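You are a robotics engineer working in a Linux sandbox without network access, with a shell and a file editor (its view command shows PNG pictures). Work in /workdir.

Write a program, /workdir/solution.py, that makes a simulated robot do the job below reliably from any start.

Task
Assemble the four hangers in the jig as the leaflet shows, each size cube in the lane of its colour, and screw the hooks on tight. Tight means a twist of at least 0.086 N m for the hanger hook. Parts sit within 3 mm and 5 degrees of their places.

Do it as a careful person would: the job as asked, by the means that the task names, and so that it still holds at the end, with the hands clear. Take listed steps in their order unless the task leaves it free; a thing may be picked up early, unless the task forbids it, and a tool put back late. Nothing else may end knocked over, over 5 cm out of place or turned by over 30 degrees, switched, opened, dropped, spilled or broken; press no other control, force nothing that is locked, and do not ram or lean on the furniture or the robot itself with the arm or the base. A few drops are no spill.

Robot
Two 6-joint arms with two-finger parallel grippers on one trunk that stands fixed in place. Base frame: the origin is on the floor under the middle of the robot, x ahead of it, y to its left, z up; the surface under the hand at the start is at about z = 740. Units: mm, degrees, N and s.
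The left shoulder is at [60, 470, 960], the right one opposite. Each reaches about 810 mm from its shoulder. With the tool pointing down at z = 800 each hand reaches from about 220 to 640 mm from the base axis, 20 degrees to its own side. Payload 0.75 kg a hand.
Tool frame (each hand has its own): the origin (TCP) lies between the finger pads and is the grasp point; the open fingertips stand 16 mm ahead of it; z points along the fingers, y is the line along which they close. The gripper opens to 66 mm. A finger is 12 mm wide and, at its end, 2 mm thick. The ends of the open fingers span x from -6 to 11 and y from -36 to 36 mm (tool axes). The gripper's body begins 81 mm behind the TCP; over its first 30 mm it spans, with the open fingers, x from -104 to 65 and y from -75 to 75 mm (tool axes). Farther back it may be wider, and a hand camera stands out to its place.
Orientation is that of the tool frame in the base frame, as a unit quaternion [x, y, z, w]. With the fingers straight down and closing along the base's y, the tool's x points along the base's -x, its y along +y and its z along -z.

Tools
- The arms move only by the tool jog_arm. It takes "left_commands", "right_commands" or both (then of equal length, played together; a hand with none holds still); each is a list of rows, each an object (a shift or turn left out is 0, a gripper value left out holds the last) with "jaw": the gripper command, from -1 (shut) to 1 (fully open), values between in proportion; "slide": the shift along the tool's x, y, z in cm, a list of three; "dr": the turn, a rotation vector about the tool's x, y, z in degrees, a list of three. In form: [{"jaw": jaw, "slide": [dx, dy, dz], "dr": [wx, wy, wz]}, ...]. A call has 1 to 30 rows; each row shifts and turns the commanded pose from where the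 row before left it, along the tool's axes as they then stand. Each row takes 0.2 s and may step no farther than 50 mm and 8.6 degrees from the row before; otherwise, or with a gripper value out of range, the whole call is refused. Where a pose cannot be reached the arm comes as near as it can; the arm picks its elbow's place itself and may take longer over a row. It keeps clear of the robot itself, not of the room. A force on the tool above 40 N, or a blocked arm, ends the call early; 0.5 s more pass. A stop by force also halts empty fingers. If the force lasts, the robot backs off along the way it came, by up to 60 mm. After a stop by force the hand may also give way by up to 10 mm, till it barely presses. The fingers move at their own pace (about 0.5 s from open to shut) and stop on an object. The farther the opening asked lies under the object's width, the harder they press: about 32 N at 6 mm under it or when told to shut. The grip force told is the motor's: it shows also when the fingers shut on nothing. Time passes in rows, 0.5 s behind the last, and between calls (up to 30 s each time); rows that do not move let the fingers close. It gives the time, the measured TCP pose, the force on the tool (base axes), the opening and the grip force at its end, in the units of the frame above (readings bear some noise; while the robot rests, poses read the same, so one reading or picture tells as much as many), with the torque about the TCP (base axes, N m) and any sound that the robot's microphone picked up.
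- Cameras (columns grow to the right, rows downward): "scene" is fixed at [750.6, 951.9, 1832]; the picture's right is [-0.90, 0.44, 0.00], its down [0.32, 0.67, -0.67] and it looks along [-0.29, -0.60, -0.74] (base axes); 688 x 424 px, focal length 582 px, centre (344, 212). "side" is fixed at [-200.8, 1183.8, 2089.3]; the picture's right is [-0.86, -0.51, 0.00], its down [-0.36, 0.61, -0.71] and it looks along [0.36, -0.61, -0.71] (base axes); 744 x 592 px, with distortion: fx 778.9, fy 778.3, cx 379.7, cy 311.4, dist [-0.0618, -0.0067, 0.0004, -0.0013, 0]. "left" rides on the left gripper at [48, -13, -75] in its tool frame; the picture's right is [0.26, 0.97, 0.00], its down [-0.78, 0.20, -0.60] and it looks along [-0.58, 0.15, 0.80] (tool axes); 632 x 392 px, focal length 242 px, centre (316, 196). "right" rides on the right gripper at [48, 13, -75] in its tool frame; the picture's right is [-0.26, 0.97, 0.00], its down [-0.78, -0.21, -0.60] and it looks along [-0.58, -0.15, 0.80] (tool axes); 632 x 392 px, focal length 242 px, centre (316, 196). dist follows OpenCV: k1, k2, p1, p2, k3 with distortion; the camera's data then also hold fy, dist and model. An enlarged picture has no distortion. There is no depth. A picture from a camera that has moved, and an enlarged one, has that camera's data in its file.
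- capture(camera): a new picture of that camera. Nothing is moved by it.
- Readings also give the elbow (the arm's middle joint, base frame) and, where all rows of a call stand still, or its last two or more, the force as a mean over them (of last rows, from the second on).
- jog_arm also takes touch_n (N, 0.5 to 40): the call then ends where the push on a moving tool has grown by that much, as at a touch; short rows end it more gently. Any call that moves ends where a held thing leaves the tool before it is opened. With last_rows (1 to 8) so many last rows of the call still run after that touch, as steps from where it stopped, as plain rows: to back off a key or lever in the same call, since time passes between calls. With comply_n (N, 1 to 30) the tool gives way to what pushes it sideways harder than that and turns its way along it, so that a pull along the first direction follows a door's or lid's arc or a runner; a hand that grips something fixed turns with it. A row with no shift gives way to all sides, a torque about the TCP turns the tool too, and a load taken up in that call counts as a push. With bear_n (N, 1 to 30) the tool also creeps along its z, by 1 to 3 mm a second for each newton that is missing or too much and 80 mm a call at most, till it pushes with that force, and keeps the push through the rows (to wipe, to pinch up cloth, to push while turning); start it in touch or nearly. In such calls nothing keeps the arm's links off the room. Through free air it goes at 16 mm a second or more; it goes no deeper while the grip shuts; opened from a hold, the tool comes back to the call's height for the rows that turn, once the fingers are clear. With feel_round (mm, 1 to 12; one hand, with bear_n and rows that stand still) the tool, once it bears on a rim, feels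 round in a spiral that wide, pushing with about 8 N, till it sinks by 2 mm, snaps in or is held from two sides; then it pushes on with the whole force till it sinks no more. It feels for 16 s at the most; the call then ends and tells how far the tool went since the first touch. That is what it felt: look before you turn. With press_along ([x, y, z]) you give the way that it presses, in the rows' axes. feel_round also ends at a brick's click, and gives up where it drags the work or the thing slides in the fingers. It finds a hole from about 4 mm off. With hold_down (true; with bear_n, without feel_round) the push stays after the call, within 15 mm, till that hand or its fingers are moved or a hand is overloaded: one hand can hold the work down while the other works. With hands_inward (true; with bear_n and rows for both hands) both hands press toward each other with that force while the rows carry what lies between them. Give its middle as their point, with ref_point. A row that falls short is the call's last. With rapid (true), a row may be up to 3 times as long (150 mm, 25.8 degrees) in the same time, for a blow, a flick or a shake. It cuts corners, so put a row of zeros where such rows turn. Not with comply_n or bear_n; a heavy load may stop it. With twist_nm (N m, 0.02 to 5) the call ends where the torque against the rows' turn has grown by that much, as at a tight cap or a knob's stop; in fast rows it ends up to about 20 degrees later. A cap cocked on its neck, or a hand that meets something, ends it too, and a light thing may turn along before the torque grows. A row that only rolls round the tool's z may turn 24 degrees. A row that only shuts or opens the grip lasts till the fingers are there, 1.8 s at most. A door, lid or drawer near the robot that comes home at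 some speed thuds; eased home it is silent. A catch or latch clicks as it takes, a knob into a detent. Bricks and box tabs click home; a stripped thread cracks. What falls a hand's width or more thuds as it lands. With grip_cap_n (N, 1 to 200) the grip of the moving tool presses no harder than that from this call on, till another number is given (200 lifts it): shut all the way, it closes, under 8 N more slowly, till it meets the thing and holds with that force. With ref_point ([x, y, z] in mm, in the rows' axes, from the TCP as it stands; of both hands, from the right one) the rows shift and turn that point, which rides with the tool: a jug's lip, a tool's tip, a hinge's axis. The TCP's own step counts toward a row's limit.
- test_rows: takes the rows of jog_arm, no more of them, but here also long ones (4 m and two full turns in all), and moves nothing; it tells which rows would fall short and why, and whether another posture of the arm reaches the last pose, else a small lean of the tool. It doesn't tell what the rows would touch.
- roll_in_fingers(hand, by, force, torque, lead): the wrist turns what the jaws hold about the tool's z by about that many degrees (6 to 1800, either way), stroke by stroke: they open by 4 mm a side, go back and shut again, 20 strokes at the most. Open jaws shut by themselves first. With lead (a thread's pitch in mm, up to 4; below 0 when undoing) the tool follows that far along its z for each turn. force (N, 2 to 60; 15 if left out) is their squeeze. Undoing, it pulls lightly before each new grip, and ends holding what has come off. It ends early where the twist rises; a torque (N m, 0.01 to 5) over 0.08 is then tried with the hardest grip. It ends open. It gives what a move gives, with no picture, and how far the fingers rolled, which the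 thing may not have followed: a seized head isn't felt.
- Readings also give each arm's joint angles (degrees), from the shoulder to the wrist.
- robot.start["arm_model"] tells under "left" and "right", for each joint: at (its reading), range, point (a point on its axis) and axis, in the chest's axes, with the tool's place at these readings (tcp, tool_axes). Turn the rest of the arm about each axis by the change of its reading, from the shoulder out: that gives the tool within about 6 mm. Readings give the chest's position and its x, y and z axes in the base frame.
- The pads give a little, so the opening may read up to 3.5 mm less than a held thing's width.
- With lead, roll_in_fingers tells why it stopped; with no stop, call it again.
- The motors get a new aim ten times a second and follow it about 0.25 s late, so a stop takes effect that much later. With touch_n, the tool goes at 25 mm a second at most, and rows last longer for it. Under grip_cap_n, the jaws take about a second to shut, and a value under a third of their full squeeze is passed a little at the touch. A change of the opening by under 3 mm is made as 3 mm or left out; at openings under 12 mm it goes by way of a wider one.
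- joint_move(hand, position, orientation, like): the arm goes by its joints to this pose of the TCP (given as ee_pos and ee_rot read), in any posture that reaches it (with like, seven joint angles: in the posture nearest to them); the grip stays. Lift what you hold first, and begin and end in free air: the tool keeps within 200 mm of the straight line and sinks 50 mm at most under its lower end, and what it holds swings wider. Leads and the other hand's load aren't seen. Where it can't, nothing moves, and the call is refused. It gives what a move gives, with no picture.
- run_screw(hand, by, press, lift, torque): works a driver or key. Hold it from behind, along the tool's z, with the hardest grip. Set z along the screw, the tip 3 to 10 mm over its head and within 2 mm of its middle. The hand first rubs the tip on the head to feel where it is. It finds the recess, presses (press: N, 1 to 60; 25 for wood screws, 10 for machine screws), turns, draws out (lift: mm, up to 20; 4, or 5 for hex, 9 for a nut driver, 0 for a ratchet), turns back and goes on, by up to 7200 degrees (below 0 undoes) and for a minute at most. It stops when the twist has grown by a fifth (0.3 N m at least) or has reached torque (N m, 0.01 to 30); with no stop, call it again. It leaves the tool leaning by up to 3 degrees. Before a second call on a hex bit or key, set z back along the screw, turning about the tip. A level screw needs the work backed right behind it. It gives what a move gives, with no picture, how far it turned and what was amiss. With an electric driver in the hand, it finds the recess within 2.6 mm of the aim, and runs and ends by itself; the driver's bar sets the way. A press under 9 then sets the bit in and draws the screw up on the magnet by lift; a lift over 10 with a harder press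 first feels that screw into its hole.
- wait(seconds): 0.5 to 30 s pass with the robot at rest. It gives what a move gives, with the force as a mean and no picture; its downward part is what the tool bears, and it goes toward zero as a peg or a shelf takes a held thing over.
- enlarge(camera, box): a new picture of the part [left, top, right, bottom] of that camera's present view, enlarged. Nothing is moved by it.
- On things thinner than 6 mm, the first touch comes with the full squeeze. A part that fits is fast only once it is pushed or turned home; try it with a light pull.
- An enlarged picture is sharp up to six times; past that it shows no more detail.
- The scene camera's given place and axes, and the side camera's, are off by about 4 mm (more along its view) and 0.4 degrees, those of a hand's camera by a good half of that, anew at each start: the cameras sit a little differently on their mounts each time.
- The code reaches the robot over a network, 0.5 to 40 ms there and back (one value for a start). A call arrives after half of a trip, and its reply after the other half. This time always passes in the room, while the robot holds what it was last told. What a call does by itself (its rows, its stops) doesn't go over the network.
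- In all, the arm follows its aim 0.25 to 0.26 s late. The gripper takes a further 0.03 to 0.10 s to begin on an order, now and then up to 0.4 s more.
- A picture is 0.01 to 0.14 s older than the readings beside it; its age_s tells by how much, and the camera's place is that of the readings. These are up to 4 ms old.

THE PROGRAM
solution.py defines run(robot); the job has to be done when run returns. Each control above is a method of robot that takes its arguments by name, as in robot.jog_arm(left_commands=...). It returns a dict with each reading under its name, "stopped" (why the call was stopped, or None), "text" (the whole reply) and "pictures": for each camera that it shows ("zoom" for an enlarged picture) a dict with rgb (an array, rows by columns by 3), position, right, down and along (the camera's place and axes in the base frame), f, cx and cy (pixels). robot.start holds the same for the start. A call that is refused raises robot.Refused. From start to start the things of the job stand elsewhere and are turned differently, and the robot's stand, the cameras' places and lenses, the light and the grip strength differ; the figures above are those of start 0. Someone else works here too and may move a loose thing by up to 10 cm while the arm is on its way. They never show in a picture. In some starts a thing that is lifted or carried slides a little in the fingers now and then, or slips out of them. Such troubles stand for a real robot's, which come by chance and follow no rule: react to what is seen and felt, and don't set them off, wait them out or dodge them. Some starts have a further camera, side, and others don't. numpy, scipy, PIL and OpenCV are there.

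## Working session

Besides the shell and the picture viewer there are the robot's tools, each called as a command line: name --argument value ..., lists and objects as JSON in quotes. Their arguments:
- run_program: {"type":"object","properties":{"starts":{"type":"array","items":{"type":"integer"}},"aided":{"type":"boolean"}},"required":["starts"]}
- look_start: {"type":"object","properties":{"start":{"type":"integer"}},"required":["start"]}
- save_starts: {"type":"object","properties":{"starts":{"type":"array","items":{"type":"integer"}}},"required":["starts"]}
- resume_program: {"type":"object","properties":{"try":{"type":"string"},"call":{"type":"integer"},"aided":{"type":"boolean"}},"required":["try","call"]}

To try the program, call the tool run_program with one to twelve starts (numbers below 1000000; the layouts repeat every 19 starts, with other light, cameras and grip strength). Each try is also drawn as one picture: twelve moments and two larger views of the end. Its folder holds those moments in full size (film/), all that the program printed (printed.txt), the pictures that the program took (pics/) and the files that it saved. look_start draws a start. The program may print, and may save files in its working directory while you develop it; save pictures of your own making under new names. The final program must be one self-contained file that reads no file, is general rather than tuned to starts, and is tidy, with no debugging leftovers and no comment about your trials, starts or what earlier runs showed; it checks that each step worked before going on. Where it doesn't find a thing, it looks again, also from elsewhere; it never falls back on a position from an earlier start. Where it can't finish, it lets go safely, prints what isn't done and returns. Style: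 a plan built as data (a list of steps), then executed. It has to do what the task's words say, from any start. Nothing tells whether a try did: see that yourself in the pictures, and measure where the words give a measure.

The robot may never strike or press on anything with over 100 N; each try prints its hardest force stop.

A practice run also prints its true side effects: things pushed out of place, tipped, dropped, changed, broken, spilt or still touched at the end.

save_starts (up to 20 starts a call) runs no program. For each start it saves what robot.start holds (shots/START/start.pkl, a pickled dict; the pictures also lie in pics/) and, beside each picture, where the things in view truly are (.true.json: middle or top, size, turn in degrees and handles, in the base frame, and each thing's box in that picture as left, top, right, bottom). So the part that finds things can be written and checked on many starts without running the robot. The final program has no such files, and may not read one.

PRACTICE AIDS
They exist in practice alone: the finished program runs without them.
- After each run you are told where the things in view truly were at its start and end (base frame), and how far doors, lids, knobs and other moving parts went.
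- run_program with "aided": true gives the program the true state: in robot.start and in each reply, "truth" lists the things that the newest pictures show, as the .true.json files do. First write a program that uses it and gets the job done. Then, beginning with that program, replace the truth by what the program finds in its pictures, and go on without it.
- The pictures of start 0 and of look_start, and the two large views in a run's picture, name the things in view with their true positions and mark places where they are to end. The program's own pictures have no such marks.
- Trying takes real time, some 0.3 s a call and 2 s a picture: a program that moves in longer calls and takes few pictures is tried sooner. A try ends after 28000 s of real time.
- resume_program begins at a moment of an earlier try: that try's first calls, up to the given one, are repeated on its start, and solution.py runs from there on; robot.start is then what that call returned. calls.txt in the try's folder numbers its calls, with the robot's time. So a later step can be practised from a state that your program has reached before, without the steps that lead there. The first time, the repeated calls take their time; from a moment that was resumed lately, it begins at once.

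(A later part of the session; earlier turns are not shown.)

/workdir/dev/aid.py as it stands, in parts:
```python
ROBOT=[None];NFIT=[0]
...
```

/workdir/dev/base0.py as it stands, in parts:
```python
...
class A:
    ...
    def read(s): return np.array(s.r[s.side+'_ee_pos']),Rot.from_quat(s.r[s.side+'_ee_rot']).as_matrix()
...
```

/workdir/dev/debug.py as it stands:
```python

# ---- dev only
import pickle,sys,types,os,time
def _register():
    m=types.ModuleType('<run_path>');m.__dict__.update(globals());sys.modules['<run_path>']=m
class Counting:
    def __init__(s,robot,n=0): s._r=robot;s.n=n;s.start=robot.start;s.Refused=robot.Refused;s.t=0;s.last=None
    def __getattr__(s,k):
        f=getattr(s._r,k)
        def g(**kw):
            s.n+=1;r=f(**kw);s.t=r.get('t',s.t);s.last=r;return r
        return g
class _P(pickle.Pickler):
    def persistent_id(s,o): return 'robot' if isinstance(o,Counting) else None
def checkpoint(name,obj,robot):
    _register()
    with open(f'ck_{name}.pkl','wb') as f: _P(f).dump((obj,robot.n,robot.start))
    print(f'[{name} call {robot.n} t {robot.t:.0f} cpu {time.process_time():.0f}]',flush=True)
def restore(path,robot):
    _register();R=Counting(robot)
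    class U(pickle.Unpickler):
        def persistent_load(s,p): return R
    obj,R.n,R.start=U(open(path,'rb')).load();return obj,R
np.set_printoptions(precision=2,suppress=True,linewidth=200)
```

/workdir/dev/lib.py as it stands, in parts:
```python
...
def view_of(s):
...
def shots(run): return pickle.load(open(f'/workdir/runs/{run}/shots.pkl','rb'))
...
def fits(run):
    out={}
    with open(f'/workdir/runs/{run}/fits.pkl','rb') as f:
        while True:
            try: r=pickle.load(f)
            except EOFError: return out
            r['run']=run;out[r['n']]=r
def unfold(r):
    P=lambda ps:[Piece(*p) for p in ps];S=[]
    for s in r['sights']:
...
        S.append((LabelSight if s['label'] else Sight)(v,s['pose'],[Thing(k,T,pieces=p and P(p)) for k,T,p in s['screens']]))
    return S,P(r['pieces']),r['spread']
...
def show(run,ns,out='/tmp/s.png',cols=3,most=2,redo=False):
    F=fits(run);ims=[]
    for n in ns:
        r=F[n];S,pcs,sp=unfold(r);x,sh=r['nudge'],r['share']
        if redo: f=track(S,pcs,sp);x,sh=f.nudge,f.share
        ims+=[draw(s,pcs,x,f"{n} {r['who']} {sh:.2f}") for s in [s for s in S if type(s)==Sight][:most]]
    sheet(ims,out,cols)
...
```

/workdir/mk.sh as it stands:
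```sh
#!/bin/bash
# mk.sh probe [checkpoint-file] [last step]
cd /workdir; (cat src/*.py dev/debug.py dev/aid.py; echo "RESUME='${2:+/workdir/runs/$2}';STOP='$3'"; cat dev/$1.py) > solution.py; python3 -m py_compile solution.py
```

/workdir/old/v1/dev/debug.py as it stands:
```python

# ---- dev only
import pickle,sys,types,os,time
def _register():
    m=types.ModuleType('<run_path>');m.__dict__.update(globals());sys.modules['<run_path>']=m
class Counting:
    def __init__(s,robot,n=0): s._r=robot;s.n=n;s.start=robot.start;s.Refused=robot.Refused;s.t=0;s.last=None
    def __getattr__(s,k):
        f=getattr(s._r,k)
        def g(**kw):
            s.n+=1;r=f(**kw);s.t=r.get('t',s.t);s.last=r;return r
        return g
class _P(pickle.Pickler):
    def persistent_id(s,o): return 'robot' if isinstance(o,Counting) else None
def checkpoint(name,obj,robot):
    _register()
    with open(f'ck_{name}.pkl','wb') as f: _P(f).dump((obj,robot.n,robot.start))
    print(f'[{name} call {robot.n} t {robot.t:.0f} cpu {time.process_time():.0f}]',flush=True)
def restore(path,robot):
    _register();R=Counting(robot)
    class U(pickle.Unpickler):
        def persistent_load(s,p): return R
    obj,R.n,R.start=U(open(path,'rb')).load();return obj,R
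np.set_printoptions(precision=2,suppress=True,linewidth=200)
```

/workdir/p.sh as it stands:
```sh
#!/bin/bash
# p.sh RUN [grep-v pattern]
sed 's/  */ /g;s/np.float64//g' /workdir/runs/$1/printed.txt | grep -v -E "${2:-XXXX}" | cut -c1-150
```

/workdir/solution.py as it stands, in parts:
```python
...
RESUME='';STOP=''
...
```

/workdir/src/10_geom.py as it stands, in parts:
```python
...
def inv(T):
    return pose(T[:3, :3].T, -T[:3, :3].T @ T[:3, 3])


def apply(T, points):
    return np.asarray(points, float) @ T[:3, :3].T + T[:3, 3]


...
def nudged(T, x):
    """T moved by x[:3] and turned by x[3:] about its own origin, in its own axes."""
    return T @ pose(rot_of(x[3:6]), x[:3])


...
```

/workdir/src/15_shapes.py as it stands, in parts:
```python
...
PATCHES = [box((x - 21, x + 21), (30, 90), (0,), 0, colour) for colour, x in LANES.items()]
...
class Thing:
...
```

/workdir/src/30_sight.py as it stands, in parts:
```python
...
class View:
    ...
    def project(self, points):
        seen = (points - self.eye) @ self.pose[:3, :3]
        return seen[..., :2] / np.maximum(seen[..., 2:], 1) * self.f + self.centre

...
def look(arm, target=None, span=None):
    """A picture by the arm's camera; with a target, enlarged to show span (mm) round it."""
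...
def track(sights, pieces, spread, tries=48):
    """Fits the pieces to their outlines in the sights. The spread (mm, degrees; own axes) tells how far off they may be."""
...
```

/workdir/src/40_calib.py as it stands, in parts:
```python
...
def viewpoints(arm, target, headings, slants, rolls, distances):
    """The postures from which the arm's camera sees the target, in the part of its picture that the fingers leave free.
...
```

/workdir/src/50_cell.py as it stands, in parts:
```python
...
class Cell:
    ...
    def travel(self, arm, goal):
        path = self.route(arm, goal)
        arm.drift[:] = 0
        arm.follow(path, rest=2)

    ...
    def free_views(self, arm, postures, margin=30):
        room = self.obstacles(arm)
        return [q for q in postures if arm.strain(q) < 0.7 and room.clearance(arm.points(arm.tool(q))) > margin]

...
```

```bash
cd /workdir; cat dev/lib.py | head -110; for s in 0 9; do echo == $s; ./p.sh 029_start$s 'spot' | tail -62; done
```

```text
import glob,pickle,json,sys,time,os
from PIL import Image
for _f in sorted(glob.glob('/workdir/src/*.py')): exec(compile(open(_f).read(),_f,'exec'))
np.set_printoptions(precision=2,suppress=True,linewidth=180)
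def loadpic(p):
    c=json.load(open(p[:-4]+'.json'));c['rgb']=np.array(Image.open(p).convert('RGB'));return c
def overlay(view,items,scale=1,gamma=1):
    im=cv2.resize((255*(view.rgb[...,::-1]/255)**gamma).astype(np.uint8),None,fx=scale,fy=scale,interpolation=cv2.INTER_CUBIC)
    for it in items:
        pieces,T=it[:2];col=it[2] if len(it)>2 else (255,0,255)
        P,n,o=outline(view,pieces,T,5/scale);P=P[~Obstacles([view.fingers]).hide(view.eye,apply(T,P))]
        for p in view.project(apply(T,P)): cv2.circle(im,tuple(np.round((p+.5)*scale-.5).astype(int)),0 if scale<2 else 1,col,-1)
    return im
def sheet(ims,out,cols=3):
    ims=list(ims);h=max(i.shape[0] for i in ims);w=max(i.shape[1] for i in ims)
    S=np.zeros((h*((len(ims)+cols-1)//cols),w*cols,3),np.uint8)
    for k,i in enumerate(ims): S[k//cols*h:k//cols*h+i.shape[0],k%cols*w:k%cols*w+i.shape[1]]=i
    cv2.imwrite(out,S)
def view_of(s):
    return View(dict(rgb=s['rgb'],f=s['f'],cx=s['c'][0],cy=s['c'][1]),s['pose'],Thing('f',s['tcp'],pieces=finger_pieces(s['opening']+(1.5 if 1<s['opening']<17 else 0))))
def shots(run): return pickle.load(open(f'/workdir/runs/{run}/shots.pkl','rb'))
def rectify(v,T,xs,ys,res=.5):
    X,Y=np.meshgrid(np.arange(*xs,res),np.arange(*ys,res));P=apply(T,np.stack([X,Y,0*X],-1))
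    im=sample(v.rgb,v.project(P));im[v.depth(P)<10]=0;return im[::-1,:,::-1].astype(np.uint8).copy()
def ticks(im,xs,ys,res,step=10):
    H=im.shape[0]
    for x in range(int(math.ceil(xs[0]/step))*step,int(xs[1]),step):
        for y in range(int(math.ceil(ys[0]/step))*step,int(ys[1]),step):
            p=(int(round((x-xs[0])/res)),H-1-int(round((y-ys[0])/res)));cv2.circle(im,p,1,(255,0,255) if x%50 or y%50 else (255,255,0),-1)
            if x%50==0 and y%50==0: cv2.putText(im,f'{x},{y}',(p[0]+2,p[1]-2),0,.35,(255,0,0),1)
    return im
def shape_fit(sets,make,p0,names=None,spread=(3,1,3,3,4,3),rounds=3,show=True):
    """sets: list of (list of sights, H) ; make(p)->pieces. Joint fit of shape parameters and one nudge per set."""
    p=np.array(p0,float)
    for it in range(rounds):
        rowsA=[];rowsb=[];xs=[];info=[]
        for k,(sights,H) in enumerate(sets):
            pcs=[q.moved(H) for q in make(p)];f=track(sights,pcs,spread);xs.append(f.nudge);info.append(f)
            for s in sights:
                v=s.view;T=nudged(s.pose,f.nudge)
                P,n,pa=outline(v,pcs,T,3);ok=~Obstacles([v.fingers,*s.screens]).hide(v.eye,apply(T,P));P,n,pa=P[ok],n[ok],pa[ok]
                if len(P)<5: continue
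                px=v.project(apply(T,P));per=v.f/v.depth(apply(T,P))
                off,st=steps_across(v,px,n,pa,np.maximum(.6*per,2.5));j=np.argmax(st*np.exp(-.5*(off/np.maximum(.3*per,1)[:,None])**2),1)
                off=off[np.arange(len(j)),j];st=st[np.arange(len(j)),j]
                J=slopes(lambda y:(v.project(apply(nudged(s.pose,y),P))*n).sum(1),f.nudge)
                Jp=np.zeros((len(P),len(p)))
                for a in range(len(p)):
                    q=p.copy();q[a]+=.1;P2,n2,pa2=outline(v,[u.moved(H) for u in make(q)],T,.7);px2=v.project(apply(T,P2))
                    d=np.linalg.norm(px[:,None]-px2[None],axis=2)+100*(n@n2.T<.8)+100*(pa[:,None]!=pa2[None]);m=d.argmin(1)
                    Jp[:,a]=((px2[m]-px)*n).sum(1)/.1*(d.min(1)<8)
                w=np.sqrt(st/(1+(off/np.maximum(.15*per,.7))**2))/.7
                A=np.zeros((len(P),len(p)+6*len(sets)));A[:,:len(p)]=Jp;A[:,len(p)+6*k:len(p)+6*k+6]=J
                rowsA.append(A*w[:,None]);rowsb.append(off*w)
        sp=np.r_[np.ones(len(p)),np.tile(np.array(spread)*[1,1,1,RAD,RAD,RAD],len(sets))]/2
        A=np.vstack(rowsA+[np.diag(1/sp)]);b=np.r_[np.concatenate(rowsb),np.r_[p0-p,-np.concatenate(xs)]/sp]
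        d=np.linalg.lstsq(A,b,rcond=None)[0];p=p+d[:len(p)];sd=np.sqrt(np.diag(np.linalg.inv(A.T@A)))[:len(p)]*2
        if show: print(it,p,'+-',sd,'rms',np.sqrt(np.mean((b-A@d)**2)).round(2))
    for f in info: print('   ',f.nudge[:3],f.nudge[3:]/RAD,round(f.share,2))
    return p,info
def held_set(ss):
    return [Sight(view_of(s),s['tcp']@pose(p=(2.5,0,11))) for s in ss],inv(pose(p=(2.5,0,11)))@ss[0]['hold']
def fits(run):
    out={}
    with open(f'/workdir/runs/{run}/fits.pkl','rb') as f:
        while True:
            try: r=pickle.load(f)
            except EOFError: return out
            r['run']=run;out[r['n']]=r
def unfold(r):
    P=lambda ps:[Piece(*p) for p in ps];S=[]
    for s in r['sights']:
        v=View(dict(rgb=cv2.imread(f"/workdir/runs/{r['run']}/fit_{s['file']}"),f=s['f'],cx=s['c'][0],cy=s['c'][1]),s['cam'],Thing('f',s['fingers'][0],pieces=P(s['fingers'][1])))
        S.append((LabelSight if s['label'] else Sight)(v,s['pose'],[Thing(k,T,pieces=p and P(p)) for k,T,p in s['screens']]))
    return S,P(r['pieces']),r['spread']
def draw(s,pcs,x,text='',before=True):
    v=s.view;im=v.rgb[...,::-1].astype(np.uint8).copy()
    for y,col in ((0*x,(255,200,0)),(x,(255,0,255)))[0 if before else 1:]:
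        T=nudged(s.pose,y);P=apply(T,outline(v,pcs,T,5)[0])
        if len(P):
            for p in v.project(P[~Obstacles([v.fingers,*s.screens]).hide(v.eye,P)]): cv2.circle(im,tuple(np.round(p).astype(int)),1,col,-1)
    cv2.putText(im,text,(4,385),0,.6,(0,255,255),2);return im
def show(run,ns,out='/tmp/s.png',cols=3,most=2,redo=False):
    F=fits(run);ims=[]
    for n in ns:
        r=F[n];S,pcs,sp=unfold(r);x,sh=r['nudge'],r['share']
        if redo: f=track(S,pcs,sp);x,sh=f.nudge,f.share
        ims+=[draw(s,pcs,x,f"{n} {r['who']} {sh:.2f}") for s in [s for s in S if type(s)==Sight][:most]]
    sheet(ims,out,cols)
def load_ck(path):
    import types
    m=types.ModuleType('<run_path>');m.__dict__.update(globals());sys.modules['<run_path>']=m
    class U(pickle.Unpickler):
        def persistent_load(s,p): return None
    (job,done),n,start=U(open('/workdir/runs/'+path,'rb')).load();return job
def scouts(run):
    out=[]
    with open(f'/workdir/runs/{run}/scouts.pkl','rb') as f:
        while True:
            try: r=pickle.load(f)
            except EOFError: return out
            v=View(dict(rgb=r['rgb'],f=r['f'],cx=r['c'][0],cy=r['c'][1]),r['pose'],Thing('f',r['tcp'],pieces=finger_pieces(r['opening'])));v.call=r['call'];out.append(v)
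log=lambda *a:print(*a)
== 0
 84 39 f32 misfits [5.8 1.1 3. 1.4 2.8 3. 4.2 1.5 4.9 4.1 4.3 4.7 3.8 4.9 3.5 2.3]
[calibrate call 39 t 84 cpu 6]
 104 59 f60 bench [519.08 285. 0. ] 0.0981198472239452 missing []
[survey call 59 t 104 cpu 9]
 104 59 f60 jig costs [0.54 1.72 inf 1.99 inf 2.28 inf 2.51 inf]
[jig call 59 t 104 cpu 9]
 104 59 f60 bar blue: left from [546.85 285.2 752.08] to [562.6 -33.28 766.2 ] tilt 45 45 cost 1.93
 113 64 f61 measure bar [-0.54 -1.32 0.33] [-0.08 0.11 -0.4 ] 0.75 406
 115 67 f62 measure bar [ 0.45 -0.18 -0.2 ] [ 0.06 -0.04 -0.01] 0.7 414
 119 72 f64 hold bar [0.36 0.25 0.08] [-0.07 0.23 -0.13] 0.73 0.74 418 3.8 
 125 75 f66 hold bar [-0.64 -0.05 0.48] [-0.01 0.27 0.17] 0.71 0.71 414 3.8 
 125 76 f67 lane [0. 0. 0.] [0. 0. 0.] 0.0 0
 126 79 f69 hold bar [-0.26 -0.04 -0.01] [ 0.09 -0.11 -0.01] 0.72 0.72 414 3.8 
 130 82 f69 peck [0. 0.] [-0.89 -0.15 -7.25] [0.1 0.9 0.5]
 130 84 f71 hold bar [0.15 0.09 0.03] [ 0.29 -0.02 0.39] 0.73 0.73 401 3.8 
 132 86 f71 down 0.2 [0.16 0.09 0.2 ] [-2.7 3.4 3.7]
 136 91 f72 measure bar [ 0.86 -0.87 0.19] [-0.01 -0.27 -0.02] 0.76 427
[bar_blue call 91 t 136 cpu 12]
 136 91 f72 bar green: left from [602.03 286.11 752.1 ] to [492.69 -36.8 766.2 ] tilt 30 30 cost 1.68
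 142 95 f73 measure bar [-0.3 -1.95 -0.21] [ 0.02 0.01 -0.23] 0.71 486
 144 98 f74 measure bar [ 0.55 -0.13 -0.31] [-0.07 -0.05 -0.03] 0.7 491
 148 103 f76 hold bar [0.72 0.66 0.15] [-0.35 0.34 0.16] 0.69 0.69 520 3.8 
 155 106 f78 hold bar [ 0.16 -0.1 0.03] [-0.44 -0.2 -0.24] 0.71 0.69 514 3.8 
 155 107 f79 lane [-0.17 -1.58 -0.3 ] [ 0.08 -0.12 0.05] 0.88 76
 157 110 f81 hold bar [ 0.12 0. -0.03] [-0.47 0.01 -0.02] 0.71 0.71 516 3.8 
 159 112 f81 peck [0. 0.] [-0.19 0.18 -6.65] [ 2. -2.3 3. ]
 159 114 f83 hold bar [-0.79 -0.22 1.17] [0.08 0.71 0.13] 0.7 0.7 487 3.8 
 162 116 f83 down -0.2 [ 1.54 0.55 -0.15] [-3.4 2.7 4.9]
 166 121 f84 measure bar [ 0.42 0.03 -0.34] [-0.35 -0.39 -0.17] 0.72 495
[bar_green call 121 t 166 cpu 15]
 166 121 f84 bar yellow: left from [491.21 284.67 752.09] to [422.78 -40.33 766.2 ] tilt 22 23 cost 1.6
 176 126 f85 measure bar [-0.44 0.42 -0.05] [ 0.11 -0.29 -0.43] 0.72 499
 178 129 f86 measure bar [-0.18 0.25 -0.13] [ 0.06 -0.08 0.02] 0.7 493
 182 134 f88 hold bar [ 0.77 0.48 -1.5 ] [-0.12 -0.34 -0.09] 0.7 0.71 457 3.8 
 194 138 f90 hold bar [ 0.26 -0.02 -2.13] [-0.46 0.41 0.88] 0.66 0.7 454 3.8 
 194 139 f91 lane [-0.6 -1.23 -1.48] [-0.02 0.03 -0.16] 0.87 111
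 196 142 f93 hold bar [ 0.34 0.06 -1.21] [-0.42 -0.32 -0.07] 0.68 0.69 460 3.8 
 198 144 f93 peck [0. 0.] [-0.89 0.96 -6.04] [ 0.4 -0.3 1.2]
 198 146 f95 hold bar [ 0.44 0.06 -0.63] [-0.3 -0.06 0.59] 0.68 0.68 458 3.8 
 201 148 f95 down 1.3 [ 1.28 -1.88 1.34] [-4. 5.8 2.8]
 205 153 f96 measure bar [ 0.95 -0.92 0.43] [-0.56 -0.56 -0.09] 0.74 496
[bar_yellow call 153 t 205 cpu 18]
 205 153 f96 bar red: left from [436.25 284. 752.02] to [352.87 -43.86 766.2 ] tilt 8 8 cost 1.53
 210 157 f97 measure bar [ 0.13 0.03 -1.03] [ 0.09 -0.25 -0.04] 0.72 462
 212 160 f98 measure bar [ 0.14 -0.1 -0.71] [-0.17 -0.25 -0.15] 0.65 424
 217 167 f100 hold bar [ 0.17 0.48 -0.04] [0.03 0.1 0.18] 0.73 0.7 436 3.8 
 223 170 f102 hold bar [-0.05 0.01 -2.29] [-0.67 0.65 -0.01] 0.7 0.73 433 3.8 
 223 171 f103 lane [-2.44 -0.56 0.01] [0.01 0.08 0.11] 0.77 148
 225 174 f105 hold bar [-0.42 -0.12 -1.38] [-0.29 -0.55 -0.19] 0.72 0.71 437 3.8 
 227 176 f105 peck [0. 0.] [ 0.68 1.27 -6.98] [-1.4 4.1 0.5]
 227 178 f107 hold bar [ 0.32 0.07 -0.49] [-0.13 -0.16 0.2 ] 0.7 0.71 441 3.8 
 230 180 f107 down 7.3 [ 3.16 -6.44 7.29] [ 1.5 -4.5 9.3]
 231 181 f107 down -2.7 [ 2.28 -1.91 -2.66] [-0.1 1.8 7.5]
 235 186 f108 measure bar [ 1.51 -1.39 -1.07] [-0.43 -0.7 0.01] 0.77 496
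[bar_red call 186 t 235 cpu 21]
 235 186 f108 yoke blue: right from [ 437.29 -322.02 752.06] to [562.57 -34.3 778.2 ] tilt 40 40 cost 2.04
 248 191 f109 measure yoke [-0.77 0.45 1.28] [-0.4 0.33 -0.17] 0.72 426
 250 194 f110 measure yoke [0.31 0.36 0.17] [-0.08 0.17 -0.02] 0.59 438
 254 199 f112 hold yoke [ 0.16 -0.36 0.09] [-0.63 -0.46 0.11] 0.75 0.75 280 13.3 
 254 199 f112 TROUBLE yoke_blue no clear way for the right arm
== 9
 100 48 f32 misfits [2.4 1.6 3.8 4.8 2.9 3.1 2.4 2.3 4.6 1.4 6. 2.2 3.4 1.2 4.7 3.4]
[calibrate call 48 t 100 cpu 6]
 121 67 f64 bench [465.04 187.12 0. ] 0.5638020416096459 missing []
[survey call 67 t 121 cpu 10]
 121 67 f64 jig costs [0.09 1.51 1.7 1.82 2.43 2.15 inf 2.39 inf]
[jig call 67 t 121 cpu 11]
 121 67 f64 bar red: left from [548.1 188.18 752.08] to [519.95 -85.43 766.2 ] tilt 45 45 cost 2.0
 132 72 f65 measure bar [-2.22 0.24 0.33] [-0.37 0.07 0.04] 0.69 413
 134 75 f66 measure bar [-0.28 0.08 0.71] [ 0.18 0.12 -0.06] 0.69 434
 139 81 f68 hold bar [ 0.02 -0.83 -0.24] [ 0.65 0.44 -1.37] 0.69 0.68 384 3.5 
 143 84 f70 hold bar [-0.68 -0.01 0.4 ] [ 0.45 0.12 -0.05] 0.66 0.66 392 3.5 
 143 85 f71 lane [ 1.22 -0.4 -0.16] [-0.02 -0.08 0.11] 0.77 26
 145 88 f73 hold bar [-0.08 0.05 -0.05] [ 0.39 -0.09 -0.07] 0.7 0.69 390 3.5 
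 147 90 f73 peck [0. 0.] [-0.25 0.06 -5.3 ] [ 0.4 -0.6 1.2]
 147 92 f75 hold bar [-0.13 0. 0.18] [0.34 0.04 0.03] 0.68 0.68 382 3.5 
 150 94 f75 down -0.7 [-0.34 0.81 -0.68] [-1.9 2.2 2.8]
 154 99 f76 measure bar [-0.03 0.94 0.06] [ 0.39 -0.24 0.11] 0.67 422
[bar_red call 99 t 154 cpu 14]
 154 99 f76 bar yellow: left from [437.58 187.05 752.42] to [450.52 -94.33 766.2 ] tilt 37 38 cost 1.78
 160 103 f77 measure bar [-1.79 -0.56 0.28] [-0.17 0.32 -0.09] 0.68 460
 162 106 f78 measure bar [0.02 0.87 1.27] [-0.1 -0.09 -0.02] 0.72 457
 166 111 f80 hold bar [-0.65 -0.71 -0.15] [ 0.27 -0.63 -0.23] 0.71 0.72 402 3.9 
 171 114 f82 hold bar [-0.88 -0.1 0.19] [ 0.52 0.18 -0.06] 0.68 0.69 409 3.9 
 171 115 f83 lane [ 1.07 -0.09 -0.82] [ 0.01 -0.03 0.4 ] 0.67 138
 172 118 f85 hold bar [-0.6 -0.14 0.77] [ 0.59 0.13 -0.01] 0.68 0.67 416 3.9 
 175 120 f85 peck [0. 0.] [ 0.88 1.59 -3.92] [-1.4 3.8 4.2]
 175 122 f87 hold bar [-0.68 -0.21 0.22] [ 0.24 -0.68 -0.54] 0.67 0.65 408 3.9 
 178 124 f87 down 10.1 [ 3.49 2.36 10.06] [-9.7 15.3 13.4]
 180 125 f87 down 8.3 [ 4.53 -1.41 8.33] [-5. 9.6 9.4]
 181 126 f87 down 7.8 [ 5.26 -2.31 7.78] [-6.4 9.8 13.5]
 181 126 f87 TROUBLE bar_yellow the bar stops 8 mm short of its place
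```

```bash
cd /workdir; ls runs/029_start9 runs/029_start9/pics | tail -50; tail -12 runs/029_start9/moves.txt; python3 - <<'E'
exec(open('/workdir/dev/lib.py').read())
show('029_start9',[83,86,87],cols=2)
E
```

```text
099_zoom.json
099_zoom.png
100_left.json
100_left.png
103_zoom.json
103_zoom.png
104_left.json
104_left.png
105_left.json
105_left.png
107_zoom.json
107_zoom.png
108_left.json
108_left.png
111_zoom.json
111_zoom.png
112_left.json
112_left.png
119_zoom.json
119_zoom.png
120_left.json
120_left.png
124_zoom.json
124_zoom.png
125_left.json
125_left.png
127_zoom.json
127_zoom.png
128_left.json
128_left.png
132_zoom.json
132_zoom.png
133_left.json
133_left.png
136_zoom.json
136_zoom.png
137_left.json
137_left.png
138_left.json
138_left.png
140_zoom.json
140_zoom.png
141_left.json
141_left.png
144_zoom.json
144_zoom.png
145_left.json
145_left.png
151_zoom.json
151_zoom.png
 104 l glide   n 7 dt 2.1 q [  25.    22.3  112.3   55.7   33.8 -100.2] miss [ 0.09  0.11  0.04 -0.36 -0.19 -0.08] mm [-0.5  0.4 -1.6] F [-0.5  0.3  1. ]
 107 l glide   n 2 dt 1.4 q [  25.4   24.1  112.1   58.2   32.7 -102.5] miss [ 0.09  0.02  0.04 -0.1  -0.11  0.12] mm [-0.4 -0.2 -0.5] F [-1.5  0.4  0.3]
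 108 l take    n 1 dt 0.9 q [  25.3   24.2  112.    58.4   32.8 -102.7] miss [ 0.07  0.11 -0.09  0.1  -0.   -0.09] mm [ 0.1 -0.7 -0.3] F [-2.3  1.5  0.1]
 109 l glide   n 5 dt 1.5 q [ 25.3  20.8 111.4  53.8  34.9 -97.1] miss [ 0.01 -0.1   0.09 -0.09 -0.1   0.  ] mm [-0.1  0.4  0.2] F [ 0.3  0.  -2.9]
 112 l travel  n23 dt 5.5 q [ 52.6  52.6  47.7  16.9  43.7 -29.8] miss [ 0.07  0.    0.48  0.28 -0.12 -0.31] mm [-2.   0.2 -3. ] F [ 1.  -1.2  2. ]
 116 l glide   n 2 dt 1.4 q [ 52.6  52.9  48.3  17.1  42.7 -29.9] miss [-0.02 -0.02  0.42 -0.12 -0.1   0.02] mm [-0.4  1.3 -2.7] F [ 0.  -0.8  1.1]
 119 l glide   n 1 dt 1.2 q [ 52.5  53.5  47.8  17.3  42.5 -30.1] miss [-0.01  0.22 -0.29 -0.28  0.28  0.13] mm [ 0.4  0.4 -1.2] F [-3.5  4.7 -0.3]
 120 l glide   n 3 dt 1.1 q [ 52.3  53.6  48.9  18.2  41.2 -30.7] miss [-0.22 -0.3   0.2   0.19  0.17  0.09] mm [1.2 1.7 2. ] F [-1.4  3.8  4.2]
 123 l glide   n 4 dt 1.7 q [ 52.2  53.8  48.8  17.7  40.8 -29.5] miss [-0.44 -1.02  0.26  0.8   0.35  0.39] mm [ 2.7  1.8 10.3] F [-9.7 16.1 10.5]
 124 l glide   n 6 dt 1.8 q [ 51.9  54.4  49.4  18.2  39.9 -29.3] miss [-0.74 -1.21  0.28  0.85  0.62  1.17] mm [ 5.1  3.9 12. ] F [-9.7 15.3 13.4]
 125 l glide   n 5 dt 1.5 q [ 52.2  54.7  49.3  17.9  38.8 -29.6] miss [-0.42 -1.11  0.07  0.46 -0.09  1.03] mm [ 4.8  0.5 13.3] F [-5.   9.6  9.4]
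 126 l glide   n 5 dt 1.5 q [ 52.2  54.8  49.3  18.1  38.5 -29.9] miss [-0.44 -1.33 -0.06  0.51  0.01  0.98] mm [ 5.4 -0.1 16.8] F [-6.4  9.8 13.5]
```

View /tmp/s.png

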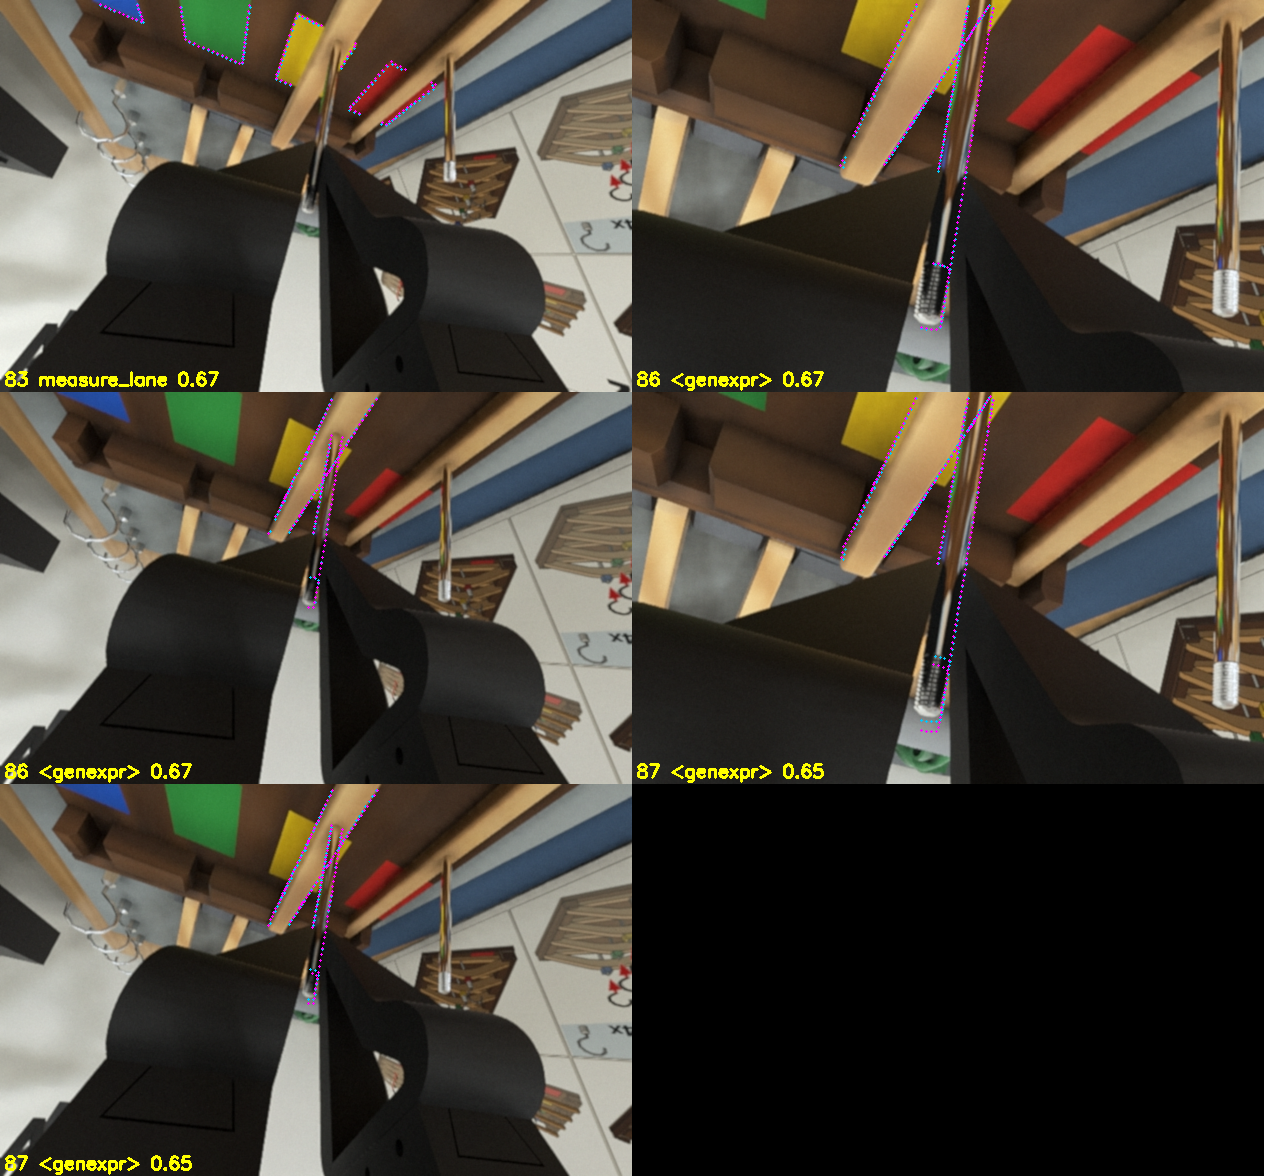

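```bash
cd /workdir; ls runs/029_start9/pics | tail -4; ls runs/029_start9/film; python3 - <<'E'
import cv2,glob
f=sorted(glob.glob('/workdir/runs/029_start9/pics/*_zoom.png'))[-1]
im=cv2.imread(f);print(f,im.shape)
cv2.imwrite('/tmp/s.png',cv2.resize(im,None,fx=1.8,fy=1.8,interpolation=cv2.INTER_CUBIC))
E
```

```text
145_left.json
145_left.png
151_zoom.json
151_zoom.png
00_0s.png
01_14s.png
02_33s.png
03_46s.png
04_58s.png
05_71s.png
06_92s.png
07_106s.png
08_121s.png
09_143s.png
10_171s.png
11_181s.png
/workdir/runs/029_start9/pics/151_zoom.png (424, 688, 3)
```

View /tmp/s.png

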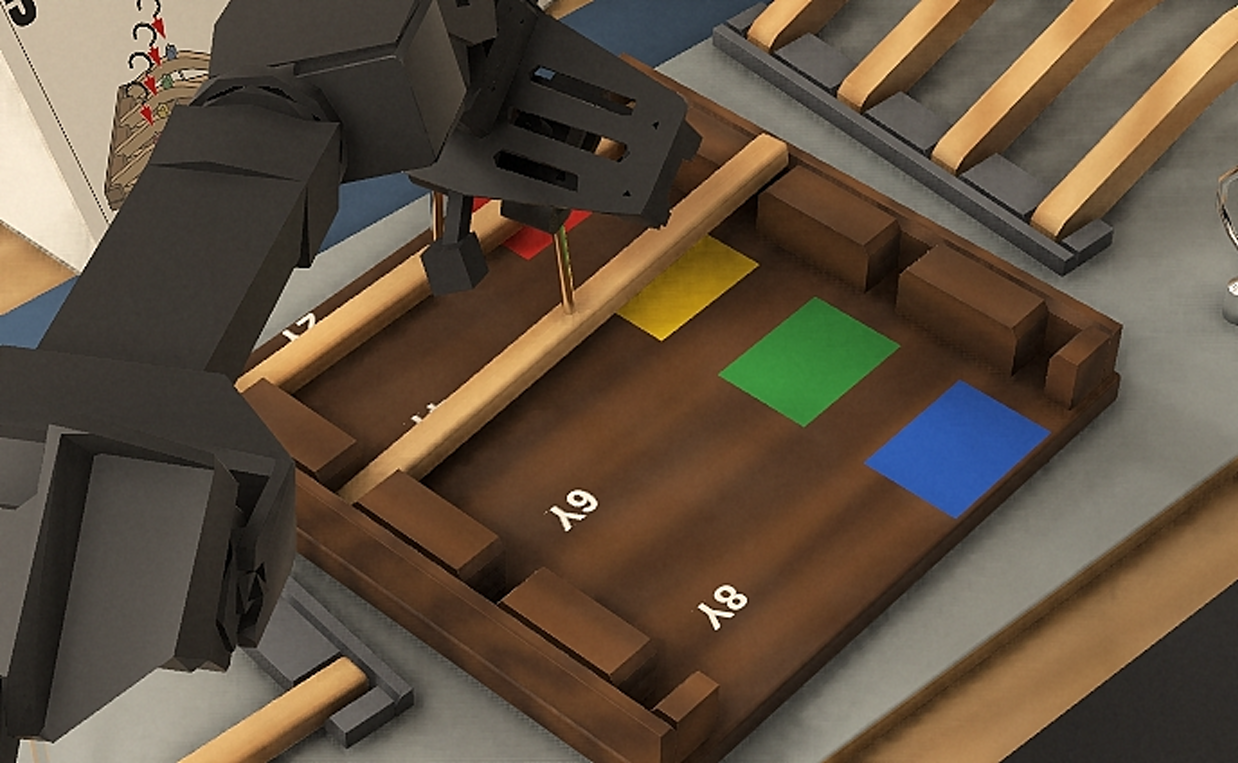

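```bash
cd /workdir; python3 - <<'E'
exec(open('/workdir/dev/lib.py').read())
F=fits('029_start9')
ims=[]
for n in range(2,33,2):
    S,pcs,sp=unfold(F[n]);s=S[0];T=nudged(s.pose,F[n]['nudge']);v=s.view
    e=apply(inv(T),v.eye)
    print(n,e, F[n]['share'])
E
ls runs/*/pics/*zoom.png | wc -l; ls dev; ls runs | head -40
```

```text
2 [174.48  92.14 285.41] 0.8114351588899724
4 [ 49.62 237.15 217.5 ] 0.831965972861395
6 [  4.65  73.93 305.57] 0.8070194738420298
8 [ 45.92  37.66 305.74] 0.7873075925124448
10 [222.79  15.88 211.47] 0.8049419481320975
12 [121.53  24.33 284.42] 0.7947488207458514
14 [213.45  88.87 211.46] 0.807628675605196
16 [120.65 207.   219.34] 0.8276719178401957
18 [ 166.68 -197.46  308.94] 0.6358500267398468
20 [ -64.45 -212.54  206.5 ] 0.7033748219300011
22 [  8.85 -73.32 214.08] 0.7402436616866488
24 [ -62.68 -210.92  201.07] 0.7110648856327164
26 [209.8  -88.91 205.41] 0.6813507450624433
28 [ 82.11 -34.45 211.24] 0.7001856856321825
30 [ 159.72 -146.76  220.56] 0.67978683875932
32 [  93.14 -195.25  208.08] 0.7170017311206104
784
__pycache__
aid.py
aided.py
arm1.py
base0.py
cam0.py
debug.py
full.py
kin0.py
lib.py
plot.py
pnp0.py
probe1.py
probe2.py
probe3.py
probe4.py
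probe5.py
probe6.py
probe7.py
probe8.py
probe9.py
002_start8
003_start17
004_start17
005_start22
005_start3
006_start3
007_start22
007_start3
008_start3
009_start22
009_start3
010_start22
010_start3
011_start7
012_start7
013_start7
014_start7
015_start7
016_start7
017_start7
018_start7
019_start10
019_start13
020_start0
020_start7
021_start0
022_start0
023_start7
024_start7
025_start0
025_start7
026_start7
027_start7
028_start7
029_start0
029_start13
029_start2
029_start3
029_start5
029_start9
```

```bash
cd /workdir; cat > dev/probe10.py <<'E'
def run(robot):
    (job,done),robot=restore(RESUME,robot);ROBOT[0]=robot
    C=job.cell;A=C.left;J=C.jig.pose;out=[]
    for tgt,hs,sl in (((-35,120,15),(0,),(45,)),((-35,120,15),(40,),(40,)),((-35,120,15),(0,),(15,)),((-35,-120,15),(0,),(10,)),((-35,-120,15),(30,),(25,))):
        P=apply(J,tgt)
        qs=C.free_views(A,viewpoints(A,P,[h+d for h in hs for d in(0,-15,15)],sl,(0,-30,30),(170,200,240)),15)
        if not qs: print('none');continue
        C.travel(A,qs[0]);v=look(A);f=track([k(v,J,[Thing('jig',J,pieces=C.jig.pieces[1:])]) for k in (Sight,LabelSight)],PATCHES,(1.5,1.5,.7,.2,.2,.4))
        z=look(A,P,55);T=nudged(J,f.nudge);print(f.nudge,f.share,apply(inv(T),z.eye))
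        out.append(dict(rgb=z.rgb.astype(np.uint8),f=z.f,c=z.centre+.5,pose=z.pose,tcp=A.tcp,opening=A.opening,T=T))
    pickle.dump(out,open('shots.pkl','wb'))
E
./mk.sh probe10 029_start9/ck_jig.pkl
```

```text
(no output)
```

resume_program --try "029_start9" --call 67 --aided true

```text
start 9: the program ran to its end; ended at 126 s after 3 calls; force stops 0; side effects: none; picture: runs/030_start9/film.png
truly, at the start (base frame, mm): hanger jig middle [416.0, -103.0, 771.0], turned 97.0 degrees; hanger bar middle [385.0, 183.0, 799.0], turned -90.0 degrees; hanger yoke middle [385.0, -423.0, 781.0], turned -90.0 degrees; red size cube middle [283.0, 182.0, 760.0], turned 127.0 degrees; hanger bar middle [440.0, 183.0, 799.0], turned -90.0 degrees; hanger yoke middle [440.0, -423.0, 781.0], turned -90.0 degrees; yellow size cube middle [265.0, 245.0, 760.0], turned 110.0 degrees; hanger bar middle [495.0, 183.0, 799.0], turned -90.0 degrees; hanger yoke middle [495.0, -423.0, 781.0], turned -90.0 degrees; green size cube middle [310.0, 246.0, 760.0], turned 64.0 degrees; hanger bar middle [550.0, 183.0, 799.0], turned -90.0 degrees; hanger yoke middle [550.0, -423.0, 781.0], turned -90.0 degrees; blue size cube middle [342.0, 310.0, 760.0], turned 0.0 degrees; hanger hook middle [305.0, -325.0, 789.0], turned 0.0 degrees; hanger hook middle [305.0, -393.0, 789.0], turned 0.0 degrees; hanger hook middle [305.0, -461.0, 789.0], turned 0.0 degrees
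truly, at the end (base frame, mm): hanger jig middle [416.0, -103.0, 771.0], turned 97.0 degrees; hanger bar middle [385.0, 183.0, 799.0], turned -90.0 degrees; hanger yoke middle [385.0, -423.0, 781.0], turned -90.0 degrees; red size cube middle [283.0, 182.0, 760.0], turned 127.0 degrees; hanger bar middle [440.0, 183.0, 799.0], turned -90.0 degrees; hanger yoke middle [440.0, -423.0, 781.0], turned -90.0 degrees; yellow size cube middle [265.0, 245.0, 760.0], turned 110.0 degrees; hanger bar middle [495.0, 183.0, 799.0], turned -90.0 degrees; hanger yoke middle [495.0, -423.0, 781.0], turned -90.0 degrees; green size cube middle [310.0, 246.0, 760.0], turned 64.0 degrees; hanger bar middle [550.0, 183.0, 799.0], turned -90.0 degrees; hanger yoke middle [550.0, -423.0, 781.0], turned -90.0 degrees; blue size cube middle [342.0, 310.0, 760.0], turned 0.0 degrees; hanger hook middle [305.0, -325.0, 789.0], turned 0.0 degrees; hanger hook middle [305.0, -393.0, 789.0], turned 0.0 degrees; hanger hook middle [305.0, -461.0, 789.0], turned 0.0 degrees
none
none
none
none
[ 0.17  0.89 -0.52 -0.    0.    0.  ] 0.8576856857453624 [  29.42 -154.15  168.4 ]
```

```bash
cd /workdir; python3 - <<'E'
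exec(open('/workdir/dev/lib.py').read())
s=shots('030_start9')[0];v=view_of(s);T=s['T']
im=cv2.resize((255*(v.rgb[...,::-1]/255)**.6).astype(np.uint8),None,fx=2,fy=2,interpolation=cv2.INTER_CUBIC)
def line(a,b,c):
    for t in np.linspace(0,1,25):
        p=v.project(apply(T,np.array(a)*(1-t)+np.array(b)*t));cv2.circle(im,tuple(np.round((p+.5)*2-.5).astype(int)),1,c,-1)
for z,c in((24,(255,0,255)),(18,(0,255,255)),(0,(0,255,0))):
    line((-60,-127,z),(-10,-127,z),c);line((-60,-134,z),(-10,-134,z),c)
for x in(-43,-27):
  for z in (0,24): line((x,-104,z),(x,-126,z),(255,255,0))
cv2.imwrite('/tmp/s.png',im)
E
```

```text
(no output)
```

View /tmp/s.png

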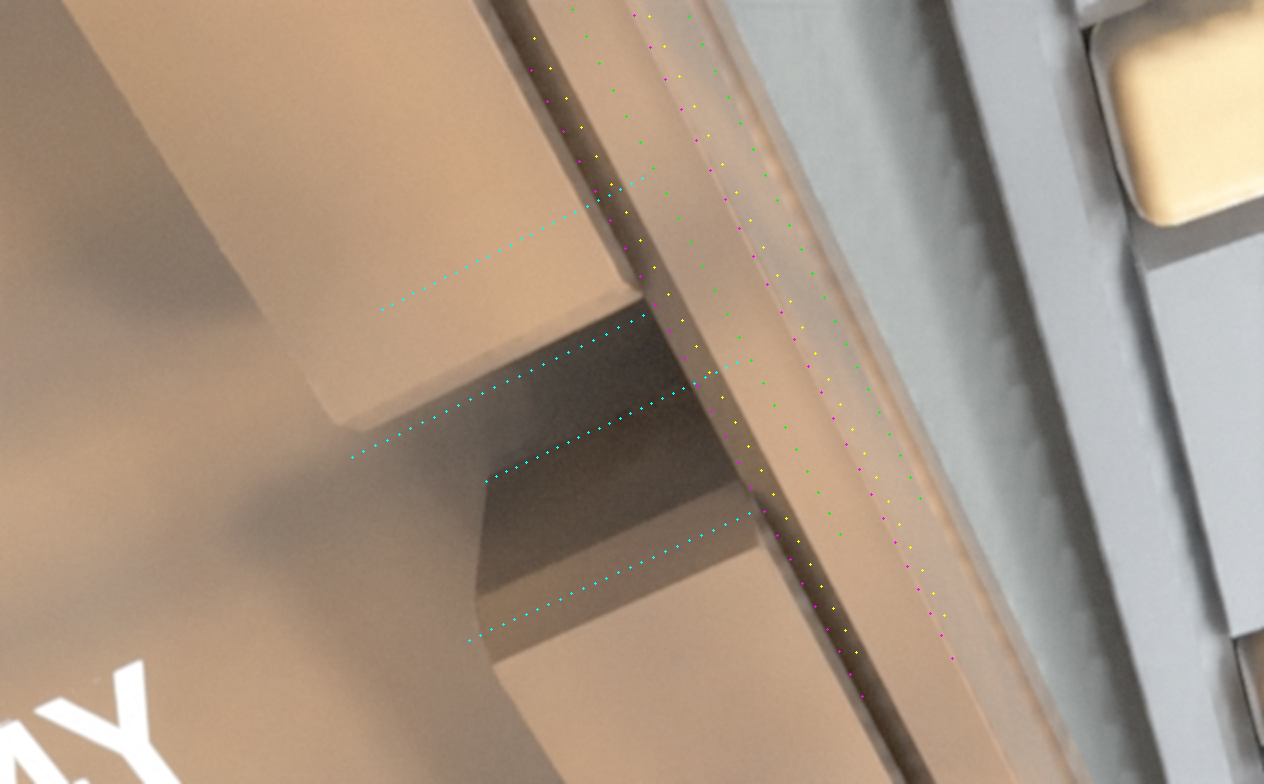

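```bash
cd /workdir; ls runs/029_start9 | grep -v -E '^fit_|^ck_'; grep -h 'jig drag' runs/*/printed.txt; grep -h -B3 -E ' down ([2-9]|1[0-9])\.' runs/02[5-9]*/printed.txt | sed 's/  */ /g' | grep -E 'peck|down|--' | cut -c1-110
```

```text
calls.txt
film
film.png
fits.pkl
moves.txt
pics
printed.txt
scouts.pkl
solution.py
  131   65    jig drag [ 6.   1.9 -3.5] [ 0.19 -0.23  0.39] (np.float64(6.658460437897977), np.float64(0.04220666507231843))
  122   71 f70    jig drag [ 4.7  0.2 -2.8] [ 0.33 -0.26  0.48] (np.float64(7.544786951240603), np.float64(0.04237129536099533))
 238 180 f87 peck 0 -6.0 [ 0. 0. 0.04 -0.03 0. 1. ] [ 1. -0.7 1.5]
 241 184 f88 down 6.8 [ 3.63 -6.93 6.8 ] [ 2.8 -5.1 4.2]
 242 185 f88 down 6.5 [ 4. -7.5 6.51] [ 1.3 -0.8 8.5]
--
 293 223 f95 peck 0 -5.0 [ 0. 0. -0.34 0.17 0.29 2.12] [-1.5 0. 0.6]
 298 229 f96 down 3.5 [1.22 1.26 3.5 ] [-0.8 -0.5 4.7]
--
 435 346 f119 peck 0 -5.8 [ 0. 0. 0.14 0.23 -0.93 0.99] [-0.4 0. 1.8]
 441 352 f120 down 2.6 [0.08 1.67 2.6 ] [-1. -0.8 7. ]
 442 353 f120 down 2.2 [1.06 2.05 2.16] [-1.4 -1.5 13.6]
 443 354 f120 down 2.1 [1.44 2.38 2.11] [-1.7 -3.6 16.9]
--
 227 176 f105 peck [0. 0.] [ 0.68 1.27 -6.98] [-1.4 4.1 0.5]
 230 180 f107 down 7.3 [ 3.16 -6.44 7.29] [ 1.5 -4.5 9.3]
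--
 253 193 f118 peck [0. 0.] [ 0.1 -0.53 -4.82] [ 0.6 -1.1 1. ]
 256 197 f120 down 8.0 [ 2.28 -6.57 8. ] [ 0.8 -2.4 5.3]
--
 333 264 f142 peck [0. 0.] [-1.99 0.27 -8.88] [-3. -0.5 -0.2]
 338 270 f144 down 4.5 [2.48 1.02 4.45] [-2.5 -1.1 3.4]
--
 236 178 f102 peck [0. 0.] [ 0.07 -0.19 -3.98] [0.4 1.8 2.8]
 238 182 f104 down 11.0 [-1.56 -8.14 10.96] [-4.1 0.9 14.3]
--
 185 144 f99 peck [0. 0.] [-0.62 1.53 -6.94] [0.6 0.3 0.7]
 188 148 f101 down 8.7 [ 0.15 -7.09 8.7 ] [ 0.4 -1.6 8.4]
--
 175 120 f85 peck [0. 0.] [ 0.88 1.59 -3.92] [-1.4 3.8 4.2]
 178 124 f87 down 10.1 [ 3.49 2.36 10.06] [-9.7 15.3 13.4]
 180 125 f87 down 8.3 [ 4.53 -1.41 8.33] [-5. 9.6 9.4]
 181 126 f87 down 7.8 [ 5.26 -2.31 7.78] [-6.4 9.8 13.5]
```

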